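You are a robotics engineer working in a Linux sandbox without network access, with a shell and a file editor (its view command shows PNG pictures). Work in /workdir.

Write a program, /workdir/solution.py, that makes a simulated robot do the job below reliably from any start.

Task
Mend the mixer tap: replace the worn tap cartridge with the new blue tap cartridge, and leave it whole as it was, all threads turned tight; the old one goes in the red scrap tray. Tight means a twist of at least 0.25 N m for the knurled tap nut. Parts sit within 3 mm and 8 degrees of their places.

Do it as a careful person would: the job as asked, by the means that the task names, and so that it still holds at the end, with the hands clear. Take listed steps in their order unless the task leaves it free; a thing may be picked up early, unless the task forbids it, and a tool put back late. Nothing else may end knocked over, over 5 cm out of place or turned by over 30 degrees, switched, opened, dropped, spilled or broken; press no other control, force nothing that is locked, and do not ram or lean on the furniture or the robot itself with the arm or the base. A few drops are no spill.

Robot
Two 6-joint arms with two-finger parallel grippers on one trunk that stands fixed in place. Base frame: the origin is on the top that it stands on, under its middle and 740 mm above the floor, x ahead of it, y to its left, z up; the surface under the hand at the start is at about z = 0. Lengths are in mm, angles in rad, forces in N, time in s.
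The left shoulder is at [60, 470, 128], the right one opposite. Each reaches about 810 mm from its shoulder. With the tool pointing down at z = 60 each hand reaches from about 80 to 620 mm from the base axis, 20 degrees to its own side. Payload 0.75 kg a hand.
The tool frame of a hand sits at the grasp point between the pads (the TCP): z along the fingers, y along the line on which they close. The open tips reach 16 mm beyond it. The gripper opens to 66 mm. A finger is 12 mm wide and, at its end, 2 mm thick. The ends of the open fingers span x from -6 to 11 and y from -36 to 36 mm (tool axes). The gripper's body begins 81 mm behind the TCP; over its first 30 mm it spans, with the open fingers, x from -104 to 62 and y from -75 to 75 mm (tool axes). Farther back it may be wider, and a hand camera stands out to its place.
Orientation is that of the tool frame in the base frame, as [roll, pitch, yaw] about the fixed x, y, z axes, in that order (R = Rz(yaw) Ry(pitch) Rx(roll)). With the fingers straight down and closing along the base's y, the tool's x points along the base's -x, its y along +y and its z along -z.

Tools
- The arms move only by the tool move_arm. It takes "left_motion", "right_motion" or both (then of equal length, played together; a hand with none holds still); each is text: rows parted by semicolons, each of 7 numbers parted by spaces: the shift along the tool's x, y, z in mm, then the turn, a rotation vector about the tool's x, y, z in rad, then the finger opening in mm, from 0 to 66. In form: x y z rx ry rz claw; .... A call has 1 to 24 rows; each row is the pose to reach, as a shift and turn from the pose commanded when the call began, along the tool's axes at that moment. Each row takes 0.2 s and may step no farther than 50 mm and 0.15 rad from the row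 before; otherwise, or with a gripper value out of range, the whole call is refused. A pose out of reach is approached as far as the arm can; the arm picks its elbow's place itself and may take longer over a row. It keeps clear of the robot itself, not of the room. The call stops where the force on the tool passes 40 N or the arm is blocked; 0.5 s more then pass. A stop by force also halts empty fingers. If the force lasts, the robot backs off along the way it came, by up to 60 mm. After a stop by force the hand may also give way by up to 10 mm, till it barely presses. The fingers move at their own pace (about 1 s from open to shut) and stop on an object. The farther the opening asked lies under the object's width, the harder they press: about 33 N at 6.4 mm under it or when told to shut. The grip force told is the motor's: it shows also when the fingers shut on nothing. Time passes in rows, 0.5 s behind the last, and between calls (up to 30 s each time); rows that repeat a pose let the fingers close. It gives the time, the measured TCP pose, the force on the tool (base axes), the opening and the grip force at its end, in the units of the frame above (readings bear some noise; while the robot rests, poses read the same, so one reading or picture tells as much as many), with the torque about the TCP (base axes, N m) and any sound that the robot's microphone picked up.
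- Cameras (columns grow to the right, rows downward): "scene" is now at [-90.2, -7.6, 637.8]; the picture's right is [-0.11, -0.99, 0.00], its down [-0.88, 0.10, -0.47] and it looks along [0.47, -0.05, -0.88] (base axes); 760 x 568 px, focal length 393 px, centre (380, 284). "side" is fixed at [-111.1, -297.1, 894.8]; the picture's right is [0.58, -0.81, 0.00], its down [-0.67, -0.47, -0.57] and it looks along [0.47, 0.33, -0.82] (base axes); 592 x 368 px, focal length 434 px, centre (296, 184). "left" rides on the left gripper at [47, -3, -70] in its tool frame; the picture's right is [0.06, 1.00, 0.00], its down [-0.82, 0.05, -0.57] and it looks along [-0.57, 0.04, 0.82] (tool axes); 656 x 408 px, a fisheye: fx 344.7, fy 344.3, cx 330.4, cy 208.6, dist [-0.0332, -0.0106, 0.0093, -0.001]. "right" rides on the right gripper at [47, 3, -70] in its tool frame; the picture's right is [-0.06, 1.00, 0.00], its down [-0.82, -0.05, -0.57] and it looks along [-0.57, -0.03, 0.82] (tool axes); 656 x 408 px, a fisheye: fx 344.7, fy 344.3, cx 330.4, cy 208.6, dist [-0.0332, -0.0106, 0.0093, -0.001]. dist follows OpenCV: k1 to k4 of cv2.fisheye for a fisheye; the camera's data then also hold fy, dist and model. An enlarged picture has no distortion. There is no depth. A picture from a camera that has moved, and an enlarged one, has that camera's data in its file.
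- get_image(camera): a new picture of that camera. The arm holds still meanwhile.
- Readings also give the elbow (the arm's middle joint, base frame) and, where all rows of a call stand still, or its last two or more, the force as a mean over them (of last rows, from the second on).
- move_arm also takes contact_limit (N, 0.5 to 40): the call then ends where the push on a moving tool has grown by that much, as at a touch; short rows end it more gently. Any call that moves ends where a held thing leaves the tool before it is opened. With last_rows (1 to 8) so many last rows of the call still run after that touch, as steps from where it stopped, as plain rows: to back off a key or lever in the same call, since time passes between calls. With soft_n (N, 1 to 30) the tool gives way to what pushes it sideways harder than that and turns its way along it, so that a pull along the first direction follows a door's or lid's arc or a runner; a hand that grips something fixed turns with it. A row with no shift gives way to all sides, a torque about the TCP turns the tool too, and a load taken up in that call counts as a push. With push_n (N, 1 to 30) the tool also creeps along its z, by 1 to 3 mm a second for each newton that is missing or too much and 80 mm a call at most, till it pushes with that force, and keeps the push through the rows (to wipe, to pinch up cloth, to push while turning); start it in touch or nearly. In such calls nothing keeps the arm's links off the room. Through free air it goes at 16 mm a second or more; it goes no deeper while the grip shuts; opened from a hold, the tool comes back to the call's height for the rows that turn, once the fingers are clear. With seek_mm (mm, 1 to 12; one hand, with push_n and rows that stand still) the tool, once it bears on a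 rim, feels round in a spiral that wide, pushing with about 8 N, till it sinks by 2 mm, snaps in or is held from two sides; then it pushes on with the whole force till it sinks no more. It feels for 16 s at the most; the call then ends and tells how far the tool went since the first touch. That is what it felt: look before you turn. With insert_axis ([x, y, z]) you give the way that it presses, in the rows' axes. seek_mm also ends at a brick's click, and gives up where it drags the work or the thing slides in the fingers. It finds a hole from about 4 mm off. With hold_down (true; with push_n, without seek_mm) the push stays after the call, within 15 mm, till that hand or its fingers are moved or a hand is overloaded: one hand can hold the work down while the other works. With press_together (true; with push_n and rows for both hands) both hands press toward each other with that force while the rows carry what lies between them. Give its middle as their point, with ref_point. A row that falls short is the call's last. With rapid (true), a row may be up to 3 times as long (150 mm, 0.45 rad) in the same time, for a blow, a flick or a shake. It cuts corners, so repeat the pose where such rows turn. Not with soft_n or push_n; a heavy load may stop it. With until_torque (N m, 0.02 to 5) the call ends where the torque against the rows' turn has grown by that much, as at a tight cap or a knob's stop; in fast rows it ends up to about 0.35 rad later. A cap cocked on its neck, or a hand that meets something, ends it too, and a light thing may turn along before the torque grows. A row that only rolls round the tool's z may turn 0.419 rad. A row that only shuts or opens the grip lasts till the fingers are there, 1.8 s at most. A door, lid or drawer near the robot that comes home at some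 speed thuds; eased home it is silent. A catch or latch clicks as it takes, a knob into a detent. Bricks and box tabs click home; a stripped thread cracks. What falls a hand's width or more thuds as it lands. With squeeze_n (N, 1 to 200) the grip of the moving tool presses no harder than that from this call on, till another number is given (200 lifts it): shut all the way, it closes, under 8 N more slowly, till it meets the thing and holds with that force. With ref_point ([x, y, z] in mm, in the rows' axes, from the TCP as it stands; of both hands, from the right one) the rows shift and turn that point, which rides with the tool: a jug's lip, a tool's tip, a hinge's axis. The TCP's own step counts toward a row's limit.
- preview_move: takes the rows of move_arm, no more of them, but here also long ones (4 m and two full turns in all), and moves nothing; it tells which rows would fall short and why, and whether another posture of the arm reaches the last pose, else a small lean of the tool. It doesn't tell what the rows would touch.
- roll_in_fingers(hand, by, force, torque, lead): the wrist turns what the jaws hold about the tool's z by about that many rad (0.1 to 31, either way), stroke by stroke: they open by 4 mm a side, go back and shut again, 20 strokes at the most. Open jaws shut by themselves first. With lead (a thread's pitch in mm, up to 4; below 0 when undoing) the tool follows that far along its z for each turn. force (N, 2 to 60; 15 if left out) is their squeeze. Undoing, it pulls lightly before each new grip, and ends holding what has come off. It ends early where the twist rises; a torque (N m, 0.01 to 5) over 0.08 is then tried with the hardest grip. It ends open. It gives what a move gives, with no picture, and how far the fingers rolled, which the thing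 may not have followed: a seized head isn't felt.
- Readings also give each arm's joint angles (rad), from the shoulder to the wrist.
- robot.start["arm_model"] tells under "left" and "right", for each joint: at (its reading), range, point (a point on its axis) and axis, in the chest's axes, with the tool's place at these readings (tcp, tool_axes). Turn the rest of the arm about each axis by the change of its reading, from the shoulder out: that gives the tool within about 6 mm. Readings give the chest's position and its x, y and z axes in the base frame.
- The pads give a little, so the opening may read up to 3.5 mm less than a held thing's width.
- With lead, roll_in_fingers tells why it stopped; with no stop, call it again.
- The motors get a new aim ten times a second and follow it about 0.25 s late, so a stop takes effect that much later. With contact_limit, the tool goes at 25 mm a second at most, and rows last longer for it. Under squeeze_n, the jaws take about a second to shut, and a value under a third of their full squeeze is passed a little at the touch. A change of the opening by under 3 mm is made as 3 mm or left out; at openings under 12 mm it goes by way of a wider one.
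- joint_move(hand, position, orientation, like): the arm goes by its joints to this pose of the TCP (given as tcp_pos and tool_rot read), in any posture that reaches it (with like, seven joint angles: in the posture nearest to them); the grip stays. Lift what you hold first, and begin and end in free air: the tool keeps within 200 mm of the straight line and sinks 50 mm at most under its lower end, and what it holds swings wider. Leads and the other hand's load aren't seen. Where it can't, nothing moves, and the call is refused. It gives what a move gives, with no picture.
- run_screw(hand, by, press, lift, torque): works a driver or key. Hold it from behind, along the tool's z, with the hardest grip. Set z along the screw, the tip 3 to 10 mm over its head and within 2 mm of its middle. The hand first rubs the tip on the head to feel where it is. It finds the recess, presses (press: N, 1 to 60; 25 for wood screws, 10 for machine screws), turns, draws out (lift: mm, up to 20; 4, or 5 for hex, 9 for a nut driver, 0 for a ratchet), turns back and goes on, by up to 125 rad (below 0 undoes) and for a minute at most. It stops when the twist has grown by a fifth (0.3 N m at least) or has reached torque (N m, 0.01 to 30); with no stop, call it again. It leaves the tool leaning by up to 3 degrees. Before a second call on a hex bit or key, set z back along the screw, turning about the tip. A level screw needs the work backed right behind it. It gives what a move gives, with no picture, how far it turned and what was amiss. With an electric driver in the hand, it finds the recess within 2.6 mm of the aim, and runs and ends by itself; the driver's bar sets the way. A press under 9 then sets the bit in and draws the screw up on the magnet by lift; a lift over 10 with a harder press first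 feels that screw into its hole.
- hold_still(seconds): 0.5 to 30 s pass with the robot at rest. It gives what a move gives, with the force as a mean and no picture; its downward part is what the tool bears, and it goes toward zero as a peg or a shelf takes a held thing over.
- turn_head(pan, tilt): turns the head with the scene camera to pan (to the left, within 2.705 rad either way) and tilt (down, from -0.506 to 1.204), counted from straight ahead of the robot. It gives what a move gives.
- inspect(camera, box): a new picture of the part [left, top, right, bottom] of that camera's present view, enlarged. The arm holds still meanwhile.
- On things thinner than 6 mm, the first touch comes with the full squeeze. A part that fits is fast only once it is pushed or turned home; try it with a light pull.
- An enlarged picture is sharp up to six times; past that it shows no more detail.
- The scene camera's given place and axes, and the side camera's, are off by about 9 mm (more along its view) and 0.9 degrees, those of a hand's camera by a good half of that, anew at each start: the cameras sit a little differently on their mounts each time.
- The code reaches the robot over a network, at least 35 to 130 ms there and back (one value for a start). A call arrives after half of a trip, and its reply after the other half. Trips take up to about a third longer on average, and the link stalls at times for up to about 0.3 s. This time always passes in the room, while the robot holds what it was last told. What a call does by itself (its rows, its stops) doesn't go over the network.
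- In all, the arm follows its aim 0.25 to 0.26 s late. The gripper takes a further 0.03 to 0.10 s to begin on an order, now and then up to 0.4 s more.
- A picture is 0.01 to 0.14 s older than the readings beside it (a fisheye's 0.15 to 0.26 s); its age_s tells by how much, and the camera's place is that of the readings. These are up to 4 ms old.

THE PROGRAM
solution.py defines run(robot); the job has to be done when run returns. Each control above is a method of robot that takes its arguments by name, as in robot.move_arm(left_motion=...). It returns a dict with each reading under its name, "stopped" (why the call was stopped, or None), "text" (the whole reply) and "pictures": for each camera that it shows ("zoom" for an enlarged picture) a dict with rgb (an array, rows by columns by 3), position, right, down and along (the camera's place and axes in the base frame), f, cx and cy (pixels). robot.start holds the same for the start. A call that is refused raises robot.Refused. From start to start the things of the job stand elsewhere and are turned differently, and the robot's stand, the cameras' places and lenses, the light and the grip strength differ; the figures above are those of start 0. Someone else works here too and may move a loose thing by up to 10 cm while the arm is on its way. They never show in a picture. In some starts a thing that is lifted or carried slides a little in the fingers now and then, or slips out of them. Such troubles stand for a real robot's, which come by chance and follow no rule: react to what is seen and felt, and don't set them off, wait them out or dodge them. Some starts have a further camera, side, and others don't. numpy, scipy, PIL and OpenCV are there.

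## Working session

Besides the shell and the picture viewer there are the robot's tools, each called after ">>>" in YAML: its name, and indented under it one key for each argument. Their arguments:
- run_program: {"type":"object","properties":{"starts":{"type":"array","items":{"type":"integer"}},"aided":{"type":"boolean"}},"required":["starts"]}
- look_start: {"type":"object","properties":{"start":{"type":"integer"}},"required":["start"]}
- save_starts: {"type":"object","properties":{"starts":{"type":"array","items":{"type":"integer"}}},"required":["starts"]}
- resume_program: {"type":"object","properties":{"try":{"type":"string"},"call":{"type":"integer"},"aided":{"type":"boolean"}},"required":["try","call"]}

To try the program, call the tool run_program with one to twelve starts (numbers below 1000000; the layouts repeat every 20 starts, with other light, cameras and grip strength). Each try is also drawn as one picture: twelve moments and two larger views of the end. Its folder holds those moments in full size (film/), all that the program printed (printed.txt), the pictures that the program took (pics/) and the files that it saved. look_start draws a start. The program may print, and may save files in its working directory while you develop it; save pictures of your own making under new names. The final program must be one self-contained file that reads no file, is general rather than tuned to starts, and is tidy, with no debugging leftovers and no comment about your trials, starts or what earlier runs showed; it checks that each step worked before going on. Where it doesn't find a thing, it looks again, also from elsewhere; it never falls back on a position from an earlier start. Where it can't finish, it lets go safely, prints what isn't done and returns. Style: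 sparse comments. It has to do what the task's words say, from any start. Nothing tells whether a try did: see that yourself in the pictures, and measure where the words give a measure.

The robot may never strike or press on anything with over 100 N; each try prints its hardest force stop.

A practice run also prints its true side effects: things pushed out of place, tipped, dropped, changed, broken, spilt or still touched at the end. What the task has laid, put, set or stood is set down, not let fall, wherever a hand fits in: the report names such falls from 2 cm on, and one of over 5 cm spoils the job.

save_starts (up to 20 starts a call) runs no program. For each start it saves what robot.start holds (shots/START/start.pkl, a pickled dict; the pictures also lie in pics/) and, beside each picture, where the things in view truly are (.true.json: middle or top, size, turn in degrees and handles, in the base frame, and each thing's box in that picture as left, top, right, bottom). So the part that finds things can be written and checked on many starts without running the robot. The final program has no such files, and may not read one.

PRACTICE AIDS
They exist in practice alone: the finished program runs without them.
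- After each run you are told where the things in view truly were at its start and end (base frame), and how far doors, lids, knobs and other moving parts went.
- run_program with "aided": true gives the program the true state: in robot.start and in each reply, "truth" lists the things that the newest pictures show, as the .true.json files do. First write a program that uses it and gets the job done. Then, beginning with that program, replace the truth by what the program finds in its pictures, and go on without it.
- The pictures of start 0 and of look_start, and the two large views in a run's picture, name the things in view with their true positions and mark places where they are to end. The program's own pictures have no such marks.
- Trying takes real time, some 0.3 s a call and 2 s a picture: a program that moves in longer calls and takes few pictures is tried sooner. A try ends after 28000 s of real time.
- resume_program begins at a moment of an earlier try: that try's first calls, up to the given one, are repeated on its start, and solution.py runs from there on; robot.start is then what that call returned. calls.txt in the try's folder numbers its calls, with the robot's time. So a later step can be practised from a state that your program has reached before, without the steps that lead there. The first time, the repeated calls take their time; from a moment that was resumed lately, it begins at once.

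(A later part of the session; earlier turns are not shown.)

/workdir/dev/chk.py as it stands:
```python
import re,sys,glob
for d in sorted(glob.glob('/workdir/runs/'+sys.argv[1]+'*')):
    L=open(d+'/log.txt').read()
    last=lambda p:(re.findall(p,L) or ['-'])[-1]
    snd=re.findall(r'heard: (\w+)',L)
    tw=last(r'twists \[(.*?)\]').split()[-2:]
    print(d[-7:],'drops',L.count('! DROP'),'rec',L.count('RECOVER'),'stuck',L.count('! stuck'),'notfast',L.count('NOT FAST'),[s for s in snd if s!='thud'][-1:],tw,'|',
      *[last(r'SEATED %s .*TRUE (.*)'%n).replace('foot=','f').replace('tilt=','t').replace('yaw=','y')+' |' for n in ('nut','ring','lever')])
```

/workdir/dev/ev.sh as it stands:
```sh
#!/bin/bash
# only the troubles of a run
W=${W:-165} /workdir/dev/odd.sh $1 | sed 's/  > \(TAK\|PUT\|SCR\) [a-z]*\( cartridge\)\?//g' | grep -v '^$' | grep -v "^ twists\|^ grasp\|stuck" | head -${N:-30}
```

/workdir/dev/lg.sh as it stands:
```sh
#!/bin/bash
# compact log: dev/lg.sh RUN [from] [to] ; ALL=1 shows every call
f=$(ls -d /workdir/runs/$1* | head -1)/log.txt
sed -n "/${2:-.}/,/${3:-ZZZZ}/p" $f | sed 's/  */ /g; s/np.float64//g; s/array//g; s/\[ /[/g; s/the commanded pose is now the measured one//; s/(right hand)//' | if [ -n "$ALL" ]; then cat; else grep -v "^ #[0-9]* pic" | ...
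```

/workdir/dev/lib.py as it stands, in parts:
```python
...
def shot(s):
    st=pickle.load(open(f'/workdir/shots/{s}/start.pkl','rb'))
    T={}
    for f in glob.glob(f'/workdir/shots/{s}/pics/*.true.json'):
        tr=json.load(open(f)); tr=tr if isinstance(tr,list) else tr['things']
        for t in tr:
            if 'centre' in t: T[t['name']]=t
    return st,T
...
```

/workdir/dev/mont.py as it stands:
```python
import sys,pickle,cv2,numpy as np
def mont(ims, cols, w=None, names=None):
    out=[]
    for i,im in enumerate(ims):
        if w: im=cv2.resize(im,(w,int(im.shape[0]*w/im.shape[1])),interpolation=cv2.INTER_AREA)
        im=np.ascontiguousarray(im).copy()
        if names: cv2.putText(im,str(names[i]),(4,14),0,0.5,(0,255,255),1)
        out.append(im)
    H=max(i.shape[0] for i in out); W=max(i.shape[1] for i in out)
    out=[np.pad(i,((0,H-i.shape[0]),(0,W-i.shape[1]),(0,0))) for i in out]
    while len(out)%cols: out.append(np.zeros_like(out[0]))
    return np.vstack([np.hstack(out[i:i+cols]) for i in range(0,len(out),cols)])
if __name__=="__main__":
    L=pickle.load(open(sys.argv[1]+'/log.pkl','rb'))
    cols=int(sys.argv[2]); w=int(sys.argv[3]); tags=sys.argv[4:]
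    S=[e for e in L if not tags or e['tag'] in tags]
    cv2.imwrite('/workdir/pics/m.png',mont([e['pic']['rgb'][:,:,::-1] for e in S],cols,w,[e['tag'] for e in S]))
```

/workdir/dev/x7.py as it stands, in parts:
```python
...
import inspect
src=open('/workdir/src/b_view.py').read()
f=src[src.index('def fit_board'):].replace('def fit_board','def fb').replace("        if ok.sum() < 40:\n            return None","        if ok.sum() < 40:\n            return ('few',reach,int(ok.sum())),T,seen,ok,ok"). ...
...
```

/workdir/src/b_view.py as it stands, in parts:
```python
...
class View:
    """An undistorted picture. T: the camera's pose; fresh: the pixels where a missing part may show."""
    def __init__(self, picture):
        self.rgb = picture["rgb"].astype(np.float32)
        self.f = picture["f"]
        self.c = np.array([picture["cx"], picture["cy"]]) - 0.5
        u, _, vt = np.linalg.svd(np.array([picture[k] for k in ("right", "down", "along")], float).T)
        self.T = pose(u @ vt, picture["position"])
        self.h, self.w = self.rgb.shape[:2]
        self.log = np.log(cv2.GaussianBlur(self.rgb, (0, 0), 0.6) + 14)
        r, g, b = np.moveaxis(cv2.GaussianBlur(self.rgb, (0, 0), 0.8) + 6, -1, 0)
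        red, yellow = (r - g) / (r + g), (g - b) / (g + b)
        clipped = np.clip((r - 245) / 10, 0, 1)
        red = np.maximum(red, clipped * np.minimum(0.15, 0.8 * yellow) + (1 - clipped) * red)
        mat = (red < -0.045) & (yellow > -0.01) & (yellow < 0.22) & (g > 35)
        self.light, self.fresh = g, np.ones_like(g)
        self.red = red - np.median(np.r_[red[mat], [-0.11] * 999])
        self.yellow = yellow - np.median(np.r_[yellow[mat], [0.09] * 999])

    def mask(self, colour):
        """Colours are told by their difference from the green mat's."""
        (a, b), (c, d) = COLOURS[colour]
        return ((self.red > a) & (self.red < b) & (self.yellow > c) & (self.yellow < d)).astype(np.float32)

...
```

View /workdir/pics/m.png

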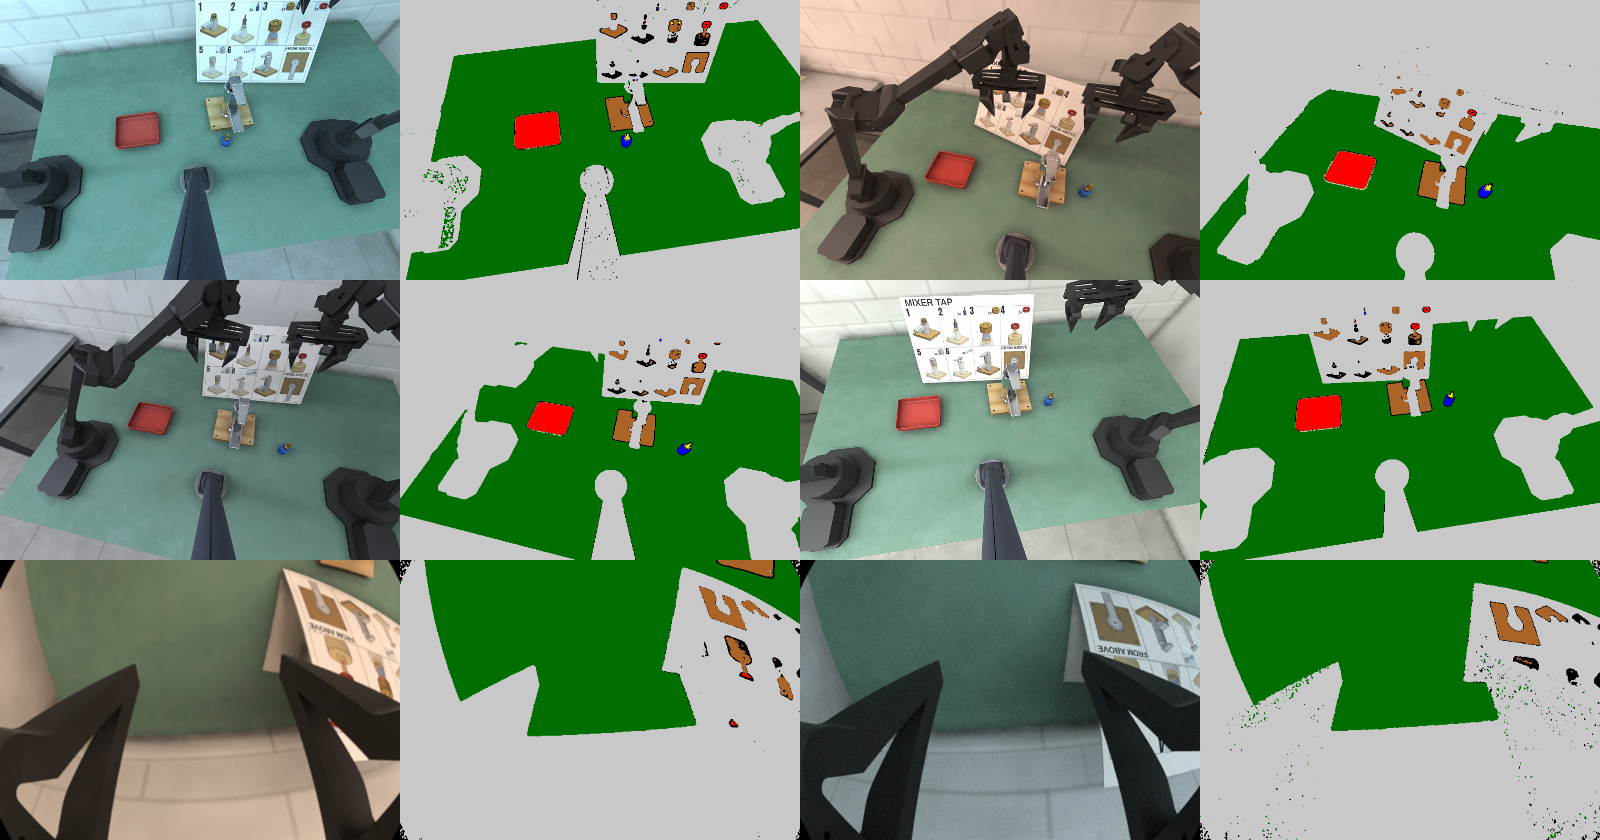

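```bash
cd /workdir && cat > dev/x11.py <<'E'
exec(open('/workdir/dev/lib.py').read())
rows=[]
for s in list(range(20))+list(range(200,300)):
    st=shot(s)[0]
    for c in ('scene','right','left'):
        v=View(st['pictures'][c]); r,g,b=np.moveaxis(cv2.GaussianBlur(v.rgb,(0,0),0.8)+6,-1,0); red,yellow=(r-g)/(r+g),(g-b)/(g+b)
        m=cv2.erode(v.mask('mat'),np.ones((9,9)))>0; k=(cv2.erode(v.mask('grey'),np.ones((5,5)))>0)&(g>35)
        old=(red<-0.045)&(yellow>-0.01)&(yellow<0.22)&(g>35); new=(yellow-red>0.1)&(red<-0.01)&(yellow<0.22)&(g>35)
        G=yellow-red
        rows.append((s,c,np.median(G[m]),np.percentile(G[k],75),old[m].mean(),new[m].mean(),old[k].mean(),new[k].mean()))
A=np.array([r[2:] for r in rows]); print('min',A.min(0)); print('max',A.max(0))
for j in (0,2,3): print([(rows[i][:2],round(A[i,j],2)) for i in np.argsort(A[:,j])[:4]])
for j in (1,4,5): print([(rows[i][:2],round(A[i,j],2)) for i in np.argsort(-A[:,j])[:4]])
E
python dev/x11.py | sed 's/np.float[0-9]*//g'
```

```text
min [ 0.14 -0.02  0.17  1.    0.    0.  ]
max [0.23 0.08 1.   1.   0.41 0.04]
[((269, 'scene'), (0.14)), ((226, 'scene'), (0.16)), ((243, 'scene'), (0.16)), ((243, 'left'), (0.16))]
[((269, 'scene'), (0.17)), ((230, 'right'), (0.85)), ((205, 'scene'), (1.0)), ((263, 'left'), (1.0))]
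[((269, 'scene'), (1.0)), ((272, 'right'), (1.0)), ((246, 'left'), (1.0)), ((296, 'right'), (1.0))]
[((225, 'scene'), (0.08)), ((253, 'left'), (0.07)), ((228, 'left'), (0.07)), ((228, 'right'), (0.07))]
[((213, 'right'), (0.41)), ((219, 'right'), (0.25)), ((201, 'right'), (0.16)), ((284, 'left'), (0.1))]
[((201, 'right'), (0.04)), ((221, 'right'), (0.03)), ((228, 'right'), (0.03)), ((228, 'left'), (0.02))]
```

```bash
cd /workdir && python - <<'E'
p='src/b_view.py'; s=open(p).read()
a='''mat = (red < -0.045) & (yellow > -0.01) & (yellow < 0.22) & (g > 35)'''
assert s.count(a)==1
s=s.replace(a,'''mat = (yellow - red > 0.1) & (red < -0.01) & (yellow < 0.22) & (g > 35)''')
a='''        clipped = np.clip((r - 245) / 10, 0, 1)
        red = np.maximum(red, clipped * np.minimum(0.15, 0.8 * yellow) + (1 - clipped) * red)
'''
assert s.count(a)==1
s=s.replace(a,'''        overexposed = np.clip((r - 245) / 10, 0, 1)
        red += overexposed * np.maximum(0, np.minimum(0.15, 0.8 * yellow) - red)
''')
open(p,'w').write(s)
E
dev/build.sh
```

```text
(no output)
```

>>> run_program:
  starts: [68,50,225,269,230,213,219,261,263,201,275,294]
  aided: true

```text
start 68: the program ran to its end; ended at 571 s after 495 calls; force stops 0; side effects: none; picture: runs/035_start68/film.png
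truly, at the start (base frame, mm): blue tap cartridge middle [232.0, -306.0, 40.0], turned -105.0 degrees; chrome dome middle [250.0, -50.0, 131.0], turned -90.0 degrees; mixer lever middle [216.0, -50.0, 178.0], turned -90.0 degrees; red scrap tray top [220.0, 280.0, 4.0], turned -90.0 degrees; mixer tap leaflet middle [511.0, -173.0, 133.0], turned -95.0 degrees; red scrap tray middle [220.0, 280.0, 13.0], turned -90.0 degrees
truly, at the end (base frame, mm): blue tap cartridge middle [248.0, -50.0, 140.0], turned -90.0 degrees; chrome dome middle [250.0, -50.0, 131.0], turned -91.0 degrees; mixer lever middle [216.0, -49.0, 178.0], turned -91.0 degrees; worn tap cartridge middle [203.0, 295.0, 44.0], turned -90.0 degrees; red scrap tray top [220.0, 280.0, 4.0], turned -90.0 degrees; red scrap tray middle [220.0, 280.0, 13.0], turned -90.0 degrees; mixer tap leaflet middle [511.0, -173.0, 133.0], turned -95.0 degrees
The tap is mended and the worn cartridge is in the tray.
calls 495

start 50: the program ran to its end; ended at 659 s after 519 calls; force stops 0; side effects: none; picture: runs/035_start50/film.png
truly, at the start (base frame, mm): blue tap cartridge middle [117.0, -248.0, 40.0], turned 154.0 degrees; chrome dome middle [200.0, -100.0, 131.0], turned -90.0 degrees; mixer lever middle [165.0, -100.0, 178.0], turned -90.0 degrees; red scrap tray top [170.0, 230.0, 4.0], turned -90.0 degrees; red scrap tray middle [170.0, 230.0, 13.0], turned -90.0 degrees; mixer tap leaflet middle [422.0, -60.0, 133.0], turned -100.0 degrees
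truly, at the end (base frame, mm): blue tap cartridge middle [198.0, -100.0, 140.0], turned -90.0 degrees; chrome dome middle [201.0, -100.0, 131.0], turned -135.0 degrees; mixer lever middle [165.0, -100.0, 178.0], turned -90.0 degrees; worn tap cartridge middle [164.0, 238.0, 44.0], turned -90.0 degrees; red scrap tray top [170.0, 230.0, 4.0], turned -90.0 degrees; red scrap tray middle [170.0, 230.0, 13.0], turned -90.0 degrees; mixer tap leaflet middle [422.0, -60.0, 133.0], turned -100.0 degrees
The tap is mended and the worn cartridge is in the tray.
calls 519

start 225: the program ran to its end; ended at 647 s after 531 calls; force stops 0; side effects: none; picture: runs/035_start225/film.png
truly, at the start (base frame, mm): blue tap cartridge middle [127.0, -115.0, 40.0], turned 137.0 degrees; chrome dome middle [250.0, -150.0, 131.0], turned -90.0 degrees; mixer lever middle [215.0, -150.0, 178.0], turned -90.0 degrees; red scrap tray top [220.0, 180.0, 4.0], turned -90.0 degrees; mixer tap leaflet middle [474.0, -280.0, 133.0], turned -100.0 degrees; red scrap tray middle [220.0, 180.0, 13.0], turned -90.0 degrees
truly, at the end (base frame, mm): blue tap cartridge middle [248.0, -150.0, 140.0], turned -90.0 degrees; chrome dome middle [250.0, -150.0, 131.0], turned -90.0 degrees; mixer lever middle [215.0, -150.0, 178.0], turned -90.0 degrees; worn tap cartridge middle [210.0, 195.0, 44.0], turned -90.0 degrees; red scrap tray top [220.0, 180.0, 4.0], turned -90.0 degrees; mixer tap leaflet middle [474.0, -280.0, 133.0], turned -100.0 degrees; red scrap tray middle [220.0, 180.0, 13.0], turned -90.0 degrees
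The tap is mended and the worn cartridge is in the tray.
calls 531

start 269: the program ran to its end; ended at 369 s after 296 calls; force stops 0; side effects: none; picture: runs/035_start269/film.png
truly, at the start (base frame, mm): blue tap cartridge middle [240.0, -188.0, 40.0], turned 80.0 degrees; chrome dome middle [250.0, -50.0, 131.0], turned -90.0 degrees; mixer lever middle [216.0, -50.0, 178.0], turned -90.0 degrees; red scrap tray top [220.0, 280.0, 4.0], turned -90.0 degrees; mixer tap leaflet middle [496.0, 47.0, 133.0], turned -109.0 degrees; red scrap tray middle [220.0, 280.0, 13.0], turned -90.0 degrees
truly, at the end (base frame, mm): blue tap cartridge middle [248.0, -50.0, 140.0], turned -90.0 degrees; knurled tap nut middle [429.0, -302.0, 14.0], turned -164.0 degrees; hot limit ring middle [217.0, -269.0, 5.0], turned -89.0 degrees; chrome dome middle [329.0, -266.0, 31.0], turned -89.0 degrees; mixer lever middle [115.0, -185.0, 7.0], turned -89.0 degrees; worn tap cartridge middle [209.0, 292.0, 44.0], turned -90.0 degrees; red scrap tray top [220.0, 280.0, 4.0], turned -90.0 degrees; red scrap tray middle [220.0, 280.0, 13.0], turned -90.0 degrees
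Stopped: motion must be text of numbers, spaces and semicolons. Not done: fit the nut; fit the ring; fit the dome; fit the lever
calls 289

start 230: the program ran to its end; ended at 652 s after 514 calls; force stops 0; side effects: none; picture: runs/035_start230/film.png
truly, at the start (base frame, mm): blue tap cartridge middle [117.0, -248.0, 40.0], turned 154.0 degrees; chrome dome middle [200.0, -100.0, 131.0], turned -90.0 degrees; mixer lever middle [166.0, -100.0, 178.0], turned -90.0 degrees; red scrap tray top [170.0, 230.0, 4.0], turned -90.0 degrees; mixer tap leaflet middle [422.0, -60.0, 133.0], turned -100.0 degrees; red scrap tray middle [170.0, 230.0, 13.0], turned -90.0 degrees
truly, at the end (base frame, mm): blue tap cartridge middle [198.0, -100.0, 140.0], turned -89.0 degrees; chrome dome middle [200.0, -99.0, 131.0], turned -90.0 degrees; mixer lever middle [166.0, -100.0, 178.0], turned -89.0 degrees; worn tap cartridge middle [158.0, 232.0, 44.0], turned -90.0 degrees; red scrap tray top [170.0, 230.0, 4.0], turned -90.0 degrees; red scrap tray middle [170.0, 230.0, 13.0], turned -90.0 degrees; mixer tap leaflet middle [422.0, -60.0, 133.0], turned -100.0 degrees
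The tap is mended and the worn cartridge is in the tray.
calls 514

start 213: the program ran to its end; ended at 566 s after 463 calls; force stops 0; side effects: none; picture: runs/035_start213/film.png
truly, at the start (base frame, mm): blue tap cartridge middle [237.0, -238.0, 40.0], turned 34.0 degrees; chrome dome middle [200.0, -100.0, 131.0], turned -90.0 degrees; mixer lever middle [166.0, -100.0, 178.0], turned -90.0 degrees; red scrap tray top [170.0, 230.0, 4.0], turned -90.0 degrees; mixer tap leaflet middle [440.0, 20.0, 133.0], turned -96.0 degrees; red scrap tray middle [170.0, 230.0, 13.0], turned -90.0 degrees
truly, at the end (base frame, mm): blue tap cartridge middle [198.0, -100.0, 140.0], turned -89.0 degrees; chrome dome middle [200.0, -101.0, 131.0], turned -90.0 degrees; mixer lever middle [166.0, -100.0, 178.0], turned -89.0 degrees; worn tap cartridge middle [158.0, 242.0, 44.0], turned -90.0 degrees; red scrap tray top [170.0, 230.0, 4.0], turned -90.0 degrees; red scrap tray middle [170.0, 230.0, 13.0], turned -90.0 degrees
The tap is mended and the worn cartridge is in the tray.
calls 463

start 219: the program ran to its end; ended at 689 s after 555 calls; force stops 0; side effects: none; picture: runs/035_start219/film.png
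truly, at the start (base frame, mm): blue tap cartridge middle [186.0, -234.0, 40.0], turned 33.0 degrees; chrome dome middle [250.0, -50.0, 131.0], turned -90.0 degrees; mixer lever middle [216.0, -50.0, 178.0], turned -90.0 degrees; red scrap tray top [220.0, 280.0, 4.0], turned -90.0 degrees; mixer tap leaflet middle [503.0, -92.0, 133.0], turned -84.0 degrees; red scrap tray middle [220.0, 280.0, 13.0], turned -90.0 degrees
truly, at the end (base frame, mm): blue tap cartridge middle [248.0, -49.0, 140.0], turned -90.0 degrees; chrome dome middle [250.0, -49.0, 131.0], turned -90.0 degrees; mixer lever middle [216.0, -50.0, 178.0], turned -89.0 degrees; worn tap cartridge middle [218.0, 284.0, 44.0], turned 174.0 degrees; red scrap tray top [220.0, 280.0, 4.0], turned -90.0 degrees; red scrap tray middle [220.0, 280.0, 13.0], turned -90.0 degrees; mixer tap leaflet middle [503.0, -92.0, 133.0], turned -84.0 degrees
The tap is mended and the worn cartridge is in the tray.
calls 555

start 261: the program ran to its end; ended at 557 s after 469 calls; force stops 0; side effects: none; picture: runs/035_start261/film.png
truly, at the start (base frame, mm): blue tap cartridge middle [260.0, -246.0, 40.0], turned 42.0 degrees; chrome dome middle [300.0, -100.0, 131.0], turned -90.0 degrees; mixer lever middle [265.0, -100.0, 178.0], turned -90.0 degrees; red scrap tray top [270.0, 230.0, 4.0], turned -90.0 degrees; red scrap tray middle [270.0, 230.0, 13.0], turned -90.0 degrees; mixer tap leaflet middle [497.0, 7.0, 133.0], turned -94.0 degrees
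truly, at the end (base frame, mm): blue tap cartridge middle [298.0, -100.0, 140.0], turned -88.0 degrees; chrome dome middle [300.0, -100.0, 131.0], turned -90.0 degrees; mixer lever middle [266.0, -101.0, 178.0], turned -89.0 degrees; worn tap cartridge middle [258.0, 238.0, 44.0], turned -89.0 degrees; red scrap tray top [270.0, 230.0, 4.0], turned -90.0 degrees; red scrap tray middle [270.0, 230.0, 13.0], turned -90.0 degrees
The tap is mended and the worn cartridge is in the tray.
calls 469

start 263: the program ran to its end; ended at 574 s after 470 calls; force stops 0; side effects: none; picture: runs/035_start263/film.png
truly, at the start (base frame, mm): blue tap cartridge middle [104.0, -254.0, 40.0], turned -64.0 degrees; chrome dome middle [250.0, -50.0, 131.0], turned -90.0 degrees; mixer lever middle [216.0, -50.0, 178.0], turned -90.0 degrees; red scrap tray top [220.0, 280.0, 4.0], turned -90.0 degrees; mixer tap leaflet middle [471.0, -128.0, 133.0], turned -103.0 degrees; red scrap tray middle [220.0, 280.0, 13.0], turned -90.0 degrees
truly, at the end (base frame, mm): blue tap cartridge middle [248.0, -50.0, 140.0], turned -89.0 degrees; chrome dome middle [250.0, -49.0, 131.0], turned -91.0 degrees; mixer lever middle [216.0, -50.0, 178.0], turned -90.0 degrees; worn tap cartridge middle [219.0, 295.0, 44.0], turned -99.0 degrees; red scrap tray top [220.0, 280.0, 4.0], turned -90.0 degrees; red scrap tray middle [220.0, 280.0, 13.0], turned -90.0 degrees; mixer tap leaflet middle [471.0, -128.0, 133.0], turned -103.0 degrees
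The tap is mended and the worn cartridge is in the tray.
calls 470

start 201: the program ran to its end; ended at 727 s after 560 calls; force stops 0; side effects: none; picture: runs/035_start201/film.png
truly, at the start (base frame, mm): blue tap cartridge middle [260.0, -246.0, 40.0], turned 42.0 degrees; chrome dome middle [300.0, -100.0, 131.0], turned -90.0 degrees; mixer lever middle [265.0, -100.0, 178.0], turned -90.0 degrees; red scrap tray top [270.0, 230.0, 4.0], turned -90.0 degrees; mixer tap leaflet middle [497.0, 7.0, 133.0], turned -94.0 degrees; red scrap tray middle [270.0, 230.0, 13.0], turned -90.0 degrees
truly, at the end (base frame, mm): blue tap cartridge middle [298.0, -100.0, 140.0], turned -90.0 degrees; chrome dome middle [300.0, -100.0, 131.0], turned -90.0 degrees; mixer lever middle [266.0, -100.0, 178.0], turned -89.0 degrees; worn tap cartridge middle [261.0, 232.0, 44.0], turned -90.0 degrees; red scrap tray top [270.0, 230.0, 4.0], turned -90.0 degrees; red scrap tray middle [270.0, 230.0, 13.0], turned -90.0 degrees
The tap is mended and the worn cartridge is in the tray.
calls 560

start 275: the program ran to its end; ended at 613 s after 475 calls; force stops 0; side effects: none; picture: runs/035_start275/film.png
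truly, at the start (base frame, mm): blue tap cartridge middle [188.0, -230.0, 40.0], turned 60.0 degrees; chrome dome middle [200.0, -100.0, 131.0], turned -90.0 degrees; mixer lever middle [165.0, -100.0, 178.0], turned -90.0 degrees; red scrap tray top [170.0, 230.0, 4.0], turned -90.0 degrees; mixer tap leaflet middle [465.0, -139.0, 133.0], turned -98.0 degrees; red scrap tray middle [170.0, 230.0, 13.0], turned -90.0 degrees
truly, at the end (base frame, mm): blue tap cartridge middle [198.0, -100.0, 140.0], turned -89.0 degrees; chrome dome middle [200.0, -100.0, 131.0], turned -90.0 degrees; mixer lever middle [165.0, -100.0, 178.0], turned -90.0 degrees; worn tap cartridge middle [157.0, 246.0, 44.0], turned -90.0 degrees; red scrap tray top [170.0, 230.0, 4.0], turned -90.0 degrees; red scrap tray middle [170.0, 230.0, 13.0], turned -90.0 degrees; mixer tap leaflet middle [465.0, -139.0, 133.0], turned -98.0 degrees
The tap is mended and the worn cartridge is in the tray.
calls 475

start 294: the program ran to its end; ended at 644 s after 508 calls; force stops 0; side effects: none; picture: runs/035_start294/film.png
truly, at the start (base frame, mm): blue tap cartridge middle [196.0, -172.0, 40.0], turned 154.0 degrees; chrome dome middle [350.0, -150.0, 131.0], turned -90.0 degrees; mixer lever middle [315.0, -150.0, 178.0], turned -90.0 degrees; red scrap tray top [320.0, 180.0, 4.0], turned -90.0 degrees; mixer tap leaflet middle [571.0, -246.0, 133.0], turned -88.0 degrees; red scrap tray middle [320.0, 180.0, 13.0], turned -90.0 degrees
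truly, at the end (base frame, mm): blue tap cartridge middle [348.0, -150.0, 140.0], turned -90.0 degrees; chrome dome middle [350.0, -150.0, 131.0], turned -89.0 degrees; mixer lever middle [315.0, -150.0, 178.0], turned -90.0 degrees; worn tap cartridge middle [305.0, 190.0, 44.0], turned -91.0 degrees; red scrap tray top [320.0, 180.0, 4.0], turned -90.0 degrees; red scrap tray middle [320.0, 180.0, 13.0], turned -90.0 degrees; mixer tap leaflet middle [571.0, -246.0, 133.0], turned -88.0 degrees
The tap is mended and the worn cartridge is in the tray.
calls 508
```

```bash
cd /workdir && python dev/chk.py 035; ALL=1 W=260 dev/lg.sh 035_start269 "PUT ON nut" | head -60; for s in 68 50 225 230 213 219 261 263 201 275 294; do echo == $s; N=14 W=170 dev/ev.sh 035_start$s; done
```

```text
tart201 drops 0 rec 2 stuck 1 notfast 0 ['snap'] ['0.22', '0.49'] | c=0 0 130 f117 y-76 t0 | c=0 0 148 f144 y1 t0 | c=-34 0 178 f167 y1 t0 |
tart213 drops 0 rec 0 stuck 0 notfast 0 ['snap'] ['0.29', '0.46'] | c=0 0 130 f117 y-87 t0 | c=0 0 148 f144 y0 t0 | c=-34 0 178 f167 y1 t0 |
tart219 drops 0 rec 0 stuck 0 notfast 0 ['snap'] ['0.37', '0.46'] | c=0 0 130 f117 y-86 t0 | c=0 1 148 f144 y1 t0 | c=-34 0 178 f167 y1 t0 |
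tart225 drops 0 rec 0 stuck 1 notfast 0 ['snap'] ['0.41', '0.47'] | c=0 0 130 f117 y-86 t0 | c=0 1 148 f144 y0 t0 | c=-35 0 178 f167 y0 t0 |
tart230 drops 0 rec 0 stuck 3 notfast 0 ['snap'] ['0.42', '0.46'] | c=0 0 130 f117 y-92 t0 | c=0 -1 148 f144 y0 t0 | c=-34 0 178 f167 y1 t0 |
tart261 drops 0 rec 0 stuck 1 notfast 0 ['snap'] ['0.44', '0.52'] | c=0 0 130 f117 y-77 t0 | c=0 0 148 f144 y0 t0 | c=-34 -1 178 f167 y1 t0 |
tart263 drops 0 rec 0 stuck 1 notfast 0 ['snap'] ['0.43', '0.49'] | c=0 0 130 f117 y-101 t0 | c=0 1 148 f144 y-2 t0 | c=-34 0 178 f167 y0 t0 |
tart269 drops 0 rec 6 stuck 0 notfast 0 ['pop'] ['-'] | - | - | - |
tart275 drops 0 rec 0 stuck 2 notfast 0 ['snap'] ['0.42', '0.51'] | c=0 0 130 f117 y-101 t0 | c=0 0 148 f144 y0 t0 | c=-35 0 178 f167 y0 t0 |
tart294 drops 0 rec 0 stuck 0 notfast 0 ['snap'] ['0.44', '0.6'] | c=0 0 130 f117 y-69 t0 | c=1 0 148 f144 y0 t0 | c=-35 0 178 f167 y0 t0 |
start50 drops 0 rec 2 stuck 1 notfast 0 ['snap'] ['0.32', '0.45'] | c=0 0 130 f117 y-99 t0 | c=0 0 148 f144 y30 t0 | c=-35 0 178 f167 y0 t0 |
start68 drops 0 rec 1 stuck 0 notfast 0 ['snap'] ['0.38', '0.48'] | c=0 0 130 f117 y-78 t0 | c=0 1 148 f144 y1 t0 | c=-34 1 178 f167 y-1 t0 |
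PUT ON nut
 #268 pic {'right_motion': '-20.6045 -26.4613 -101.3840 -0.0025 0.0273 0.0616 66.0000; -33.4638 -46.7197 -83.1553 0.0061 0.0207 0.0407 66.0000; -45.1519 -66.4000 -65.0887 0.0126 0.0203 0.0266 66.0000; -56.3725 -85.8914 -47.0775 0.0185 0.0224 0.0148 66.0000; -6
Traceback (most recent call last):
 File "solution.py", line 1524, in persist
 return step(part)
 File "solution.py", line 1491, in mount
 self.take(self.right, part)
 ~~~~~~~~~^^^^^^^^^^^^^^^^^^
 File "solution.py", line 1455, in take
 self.fetch(arm, part)
 ~~~~~~~~~~^^^^^^^^^^^
 File "solution.py", line 1301, in fetch
 if all(way.arm.reaches(way.spot @ way.grasp @ shift(z=-height)) for height in (0, 85)):
 ~~~^^^^^^^^^^^^^^^^^^^^^^^^^^^^^^^^^^^^^^^^^^^^^^^^^^^^^^^^^^^^^^^^^^^^^^^^^^^^^^^^
 File "solution.py", line 1301, in <genexpr>
 if all(way.arm.reaches(way.spot @ way.grasp @ shift(z=-height)) for height in (0, 85)):
 ~~~~~~~~~~~~~~~^^^^^^^^^^^^^^^^^^^^^^^^^^^^^^^^^^^^^^^^^
 File "solution.py", line 473, in reaches
 reply = self.robot.preview_move(**self.motion([self.row(inv(self.read) @ P) for P in path]))
 File "solution.py", line 1628, in call
 r = getattr(s.r, name)(**kw)
Refused: motion must be text of numbers, spaces and semicolons

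! RECOVER nut motion must be text of numbers, spaces and semicolons [2.7 -1.5 213.9 | -0.0 -0.1 179.7]
 #269 t=343.8 r 2 [0. 0. 0. 0. 0. 0. 66.] p=[262.1, -51.3, 213.2] w=66.0 g=0.0 F=[0.9, 0.2, -1.2] T=[0.14, 0.01, 0.05] 
 #270 t=344.8 r 2 [0.24 -0.11 1.02 0. 0. -0. 66. ] p=[261.2, -51.7, 213.3] w=66.0 g=0.2 F=[0.6, 0.2, -3.0] T=[0.11, -0.09, 0.02] 
 #271 t=346.4 r 5 [-3.29 -2.53 -34.97 -0. 0. 0.02 66. ] p=[259.1, -53.7, 257.4] w=66.0 g=0.1 F=[-1.9, -6.7, -4.1] T=[0.05, -0.12, 0.02] 
Traceback (most recent call last):
 File "solution.py", line 1524, in persist
 return step(part)
 File "solution.py", line 1491, in mount
 self.take(self.right, part)
 ~~~~~~~~~^^^^^^^^^^^^^^^^^^
 File "solution.py", line 1455, in take
 self.fetch(arm, part)
 ~~~~~~~~~~^^^^^^^^^^^
 File "solution.py", line 1301, in fetch
 if all(way.arm.reaches(way.spot @ way.grasp @ shift(z=-height)) for height in (0, 85)):
 ~~~^^^^^^^^^^^^^^^^^^^^^^^^^^^^^^^^^^^^^^^^^^^^^^^^^^^^^^^^^^^^^^^^^^^^^^^^^^^^^^^^
 File "solution.py", line 1301, in <genexpr>
 if all(way.arm.reaches(way.spot @ way.grasp @ shift(z=-height)) for height in (0, 85)):
 ~~~~~~~~~~~~~~~^^^^^^^^^^^^^^^^^^^^^^^^^^^^^^^^^^^^^^^^^
 File "solution.py", line 473, in reaches
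 reply = self.robot.preview_move(**self.motion([self.row(inv(self.read) @ P) for P in path]))
 File "solution.py", line 1628, in call
 r = getattr(s.r, name)(**kw)
Refused: motion must be text of numbers, spaces and semicolons

! RECOVER nut motion must be text of numbers, spaces and semicolons [0.2 -4.1 259.4 | 0.4 1.1 179.7]
 #272 t=347.8 r 2 [0. 0. 0. 0. 0. 0. 66.] p=[259.0, -53.6, 257.6] w=66.0 g=0.1 F=[-1.9, -6.5, -3.6] T=[0.06, -0.09, 0.04] 
== 68
 ! RECOVER worn cartridge the worn cartridge was not gripped [3.0 -0.3 170.8 | -0.0 -0.4 -179.7]
== 50
 #70 t=87.3 r 23 [-118.36 -306.9 174.62 0.01 0.01 -0.01 45. ] p=[327.1, -404.9, 76.4] w=45.1 stopped in row 23 (right hand): the held thing left the tool; 
 ! RECOVER dome the dome slipped out of the fingers [127.9 -300.5 75.1 | 0.9 1.9 179.9]
 search dome [322.54 -426.58 20. ] 0.02 0.68 0.17 0.47 [295.9 -399.7 0.0 | 0.0 0.0 -1.0] TRUE c=303 -399 31 foot=0 yaw=-46 tilt=0
 #372 t=487.3 r 21 [137.13 401.17 -179.17 0.01 -0.01 0.01 19. ] p=[261.9, -270.9, 209.6] w=18.7 heard: thud | stopped in row 14 (right hand): the held thing left the tool;
 ! RECOVER ring the ring slipped out of the fingers [60.7 -167.0 208.1 | 0.4 -0.9 -179.8]
 search ring [263.31 -319.22 20. ] 0.02 0.80 0.31 [272.3 -327.0 0.0 | 0.0 0.0 -1.0] TRUE c=277 -325 5 foot=0 yaw=0 tilt=0
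== 225
== 230
 on table nut [409.6 -473.8 -2.9 | -0.5 0.0 -0.2] 0.5 TRUE c=411 -473 14 foot=0 yaw=-76 tilt=0
 in hand dome [-0.1 0.1 2.1 | 0.5 -0.1 -0.0] 0.44 at [0.3 0.9 99.5 | 0.1 -0.2 0.5] TRUE c=0 1 131 foot=100 yaw=0 tilt=0 [0.44, 0.16, 0.27]
 in hand lever [0.9 -0.3 1.2 | 1.0 1.2 -0.0] 0.44 at [1.6 -0.2 165.5 | -0.6 -3.1 0.7] TRUE c=-35 -1 177 foot=166 yaw=1 tilt=1 [0.44, 0.37, 0.31]
== 213
 in hand worn cartridge [2.0 0.8 -18.5 | -0.6 -0.4 -0.8] 0.62 at [1.2 -0.0 116.9 | -0.4 0.3 -0.9] TRUE c=-2 0 157 foot=117 yaw=0 tilt=0 [0.32, 0.62]
== 219
 on table worn cartridge [111.6 54.7 -13.8 | 1.4 0.4 6.2] 0.31 TRUE c=124 59 40 foot=0 yaw=0 tilt=0
 search worn cartridge [135.05 61.65 20. ] 0.02 0.78 0.22 [125.2 58.5 0.0 | 0.0 0.0 92.2] TRUE c=124 59 40 foot=0 yaw=0 tilt=0
 search blue cartridge [109.27 -266.94 20. ] 0.02 0.00 0.00 [97.8 -238.4 0.0 | 0.0 0.0 104.1] TRUE c=184 -234 40 foot=0 yaw=123 tilt=0
 search blue cartridge [275.91 -270.23 20. ] 0.02 0.00 0.00 [264.8 -285.3 0.0 | 0.0 0.0 163.4] TRUE c=184 -234 40 foot=0 yaw=123 tilt=0
 search blue cartridge [97.13 -184.76 20. ] 0.02 0.00 0.00 [94.6 -149.7 0.0 | 0.0 0.0 98.8] TRUE c=184 -234 40 foot=0 yaw=123 tilt=0
 search blue cartridge [93.24 -126.91 20. ] 0.02 0.00 0.00 [100.4 -149.2 0.0 | 0.0 0.0 88.5] TRUE c=184 -234 40 foot=0 yaw=123 tilt=0
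 search blue cartridge [396.47 -62.94 20. ] 0.02 0.00 0.00 [383.7 -50.6 0.0 | 0.0 0.0 140.7] TRUE c=184 -234 40 foot=0 yaw=123 tilt=0
 search blue cartridge [179.32 -229.09 20. ] 0.02 0.78 0.12 [184.6 -233.2 0.0 | 0.0 0.0 124.5] TRUE c=184 -234 40 foot=0 yaw=123 tilt=0
== 261
== 263
 in hand lever [-0.4 -0.2 3.4 | 0.8 1.6 -0.4] 0.49 at [-0.0 -0.4 167.6 | -0.4 -1.8 -0.2] TRUE c=-34 0 178 foot=167 yaw=0 tilt=0 [0.49, 0.43, 0.47]
== 201
 #44 t=54.4 r 13 [130.76 -87.22 183.97 0.03 -0.24 0.06 20. ] p=[157.1, -186.1, 50.0] w=20.1 stopped in row 13 (right hand): the held thing left the tool; 
 ! RECOVER lever the lever slipped out of the fingers [-147.2 -70.7 49.4 | 13.3 2.0 179.8]
 search lever [74.49 -176.45 20. ] 0.02 0.64 0.12 0.52 0.28 0.30 [122.5 -182.9 0.0 | 0.0 0.0 -6.0] TRUE c=92 -184 7 foot=-13 yaw=-3 tilt=11
 #74 t=102.3 r 2 [-22.57 6.91 4.32 -0.04 0.02 -0.07 20. ] p=[149.6, -191.9, 45.0] w=20.1 stopped in row 2 (right hand): the held thing left the tool; 
 ! RECOVER lever the lever slipped out of the fingers [-154.4 -76.7 43.9 | 12.3 0.2 179.8]
 search lever [147.92 -182.52 20. ] 0.02 0.43 0.17 0.36 0.20 0.18 [158.9 -184.8 0.0 | 0.0 0.0 -1.7] TRUE c=119 -185 7 foot=-13 yaw=0 tilt=11
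 search lever [115.66 -180.48 20. ] 0.02 0.62 0.14 0.43 0.29 0.26 [152.0 -184.3 0.0 | 0.0 0.0 -3.0] TRUE c=119 -185 7 foot=-13 yaw=0 tilt=11
 on table lever [156.0 -184.9 0.2 | -0.4 0.2 -1.2] 0.53 TRUE c=119 -185 7 foot=-13 yaw=0 tilt=11
 in hand lever [1.1 0.0 1.4 | 1.8 -0.1 0.2] 0.49 at [-145.9 -77.7 26.1 | -11.3 1.3 0.3] TRUE c=-185 -75 30 foot=10 yaw=0 tilt=11 [0.49, 0.48, 0.48]
 in hand blue cartridge [0.2 -0.8 -18.9 | -0.3 0.5 -0.0] 0.75 at [-42.2 -145.8 1.6 | 1.5 -0.2 131.2] TRUE c=-43 -148 43 foot=3 yaw=131 tilt=0 [0.44, 0.75]
 in hand dome [-1.5 -0.7 -12.4 | 3.1 0.8 0.1] 0.51 at [-192.8 17.7 4.3 | 3.7 2.3 0.1] TRUE c=-191 22 35 foot=1 yaw=0 tilt=4 [0.17, 0.51, 0.28]
 in hand lever [2.2 -0.1 0.7 | -5.7 0.3 -0.2] 0.47 at [-148.4 -81.5 23.3 | -16.2 1.7 -0.1] TRUE c=-192 -79 30 foot=9 yaw=1 tilt=11 [0.47, 0.47, 0.41]
== 275
 in hand blue cartridge [-0.6 -0.4 0.1 | 1.3 0.5 0.2] 0.49 at [0.7 1.0 97.3 | 0.2 -0.0 0.5] TRUE c=-2 1 140 foot=100 yaw=0 tilt=0 [0.49, 0.45, 0.41]
 in hand dome [0.5 -0.2 -0.7 | -0.1 0.5 0.0] 0.48 at [0.1 0.3 99.7 | -0.2 -1.1 -0.1] TRUE c=-1 0 131 foot=100 yaw=0 tilt=1 [0.48, 0.45, 0.39]
 in hand lever [-5.4 0.3 -4.4 | 3.5 0.4 -0.5] 0.48 at [-6.3 0.6 165.3 | 0.3 0.0 0.1] TRUE c=-35 0 178 foot=167 yaw=0 tilt=0 [0.47, 0.48, 0.43]
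== 294
 on table nut [330.5 -396.9 5.7 | -0.0 -0.3 0.3] 0.0 TRUE c=347 -304 14 foot=0 yaw=-51 tilt=0
 search nut [276.62 -335.95 20. ] 0.02 0.00 0.00 0.00 [279.6 -314.4 0.0 | 0.0 0.0 0.1] TRUE c=347 -304 14 foot=0 yaw=-51 tilt=0
 search nut [342.65 -300.89 20. ] 0.02 0.79 0.29 0.45 [347.3 -303.9 0.0 | 0.0 0.0 0.1] TRUE c=347 -304 14 foot=0 yaw=-51 tilt=0
```

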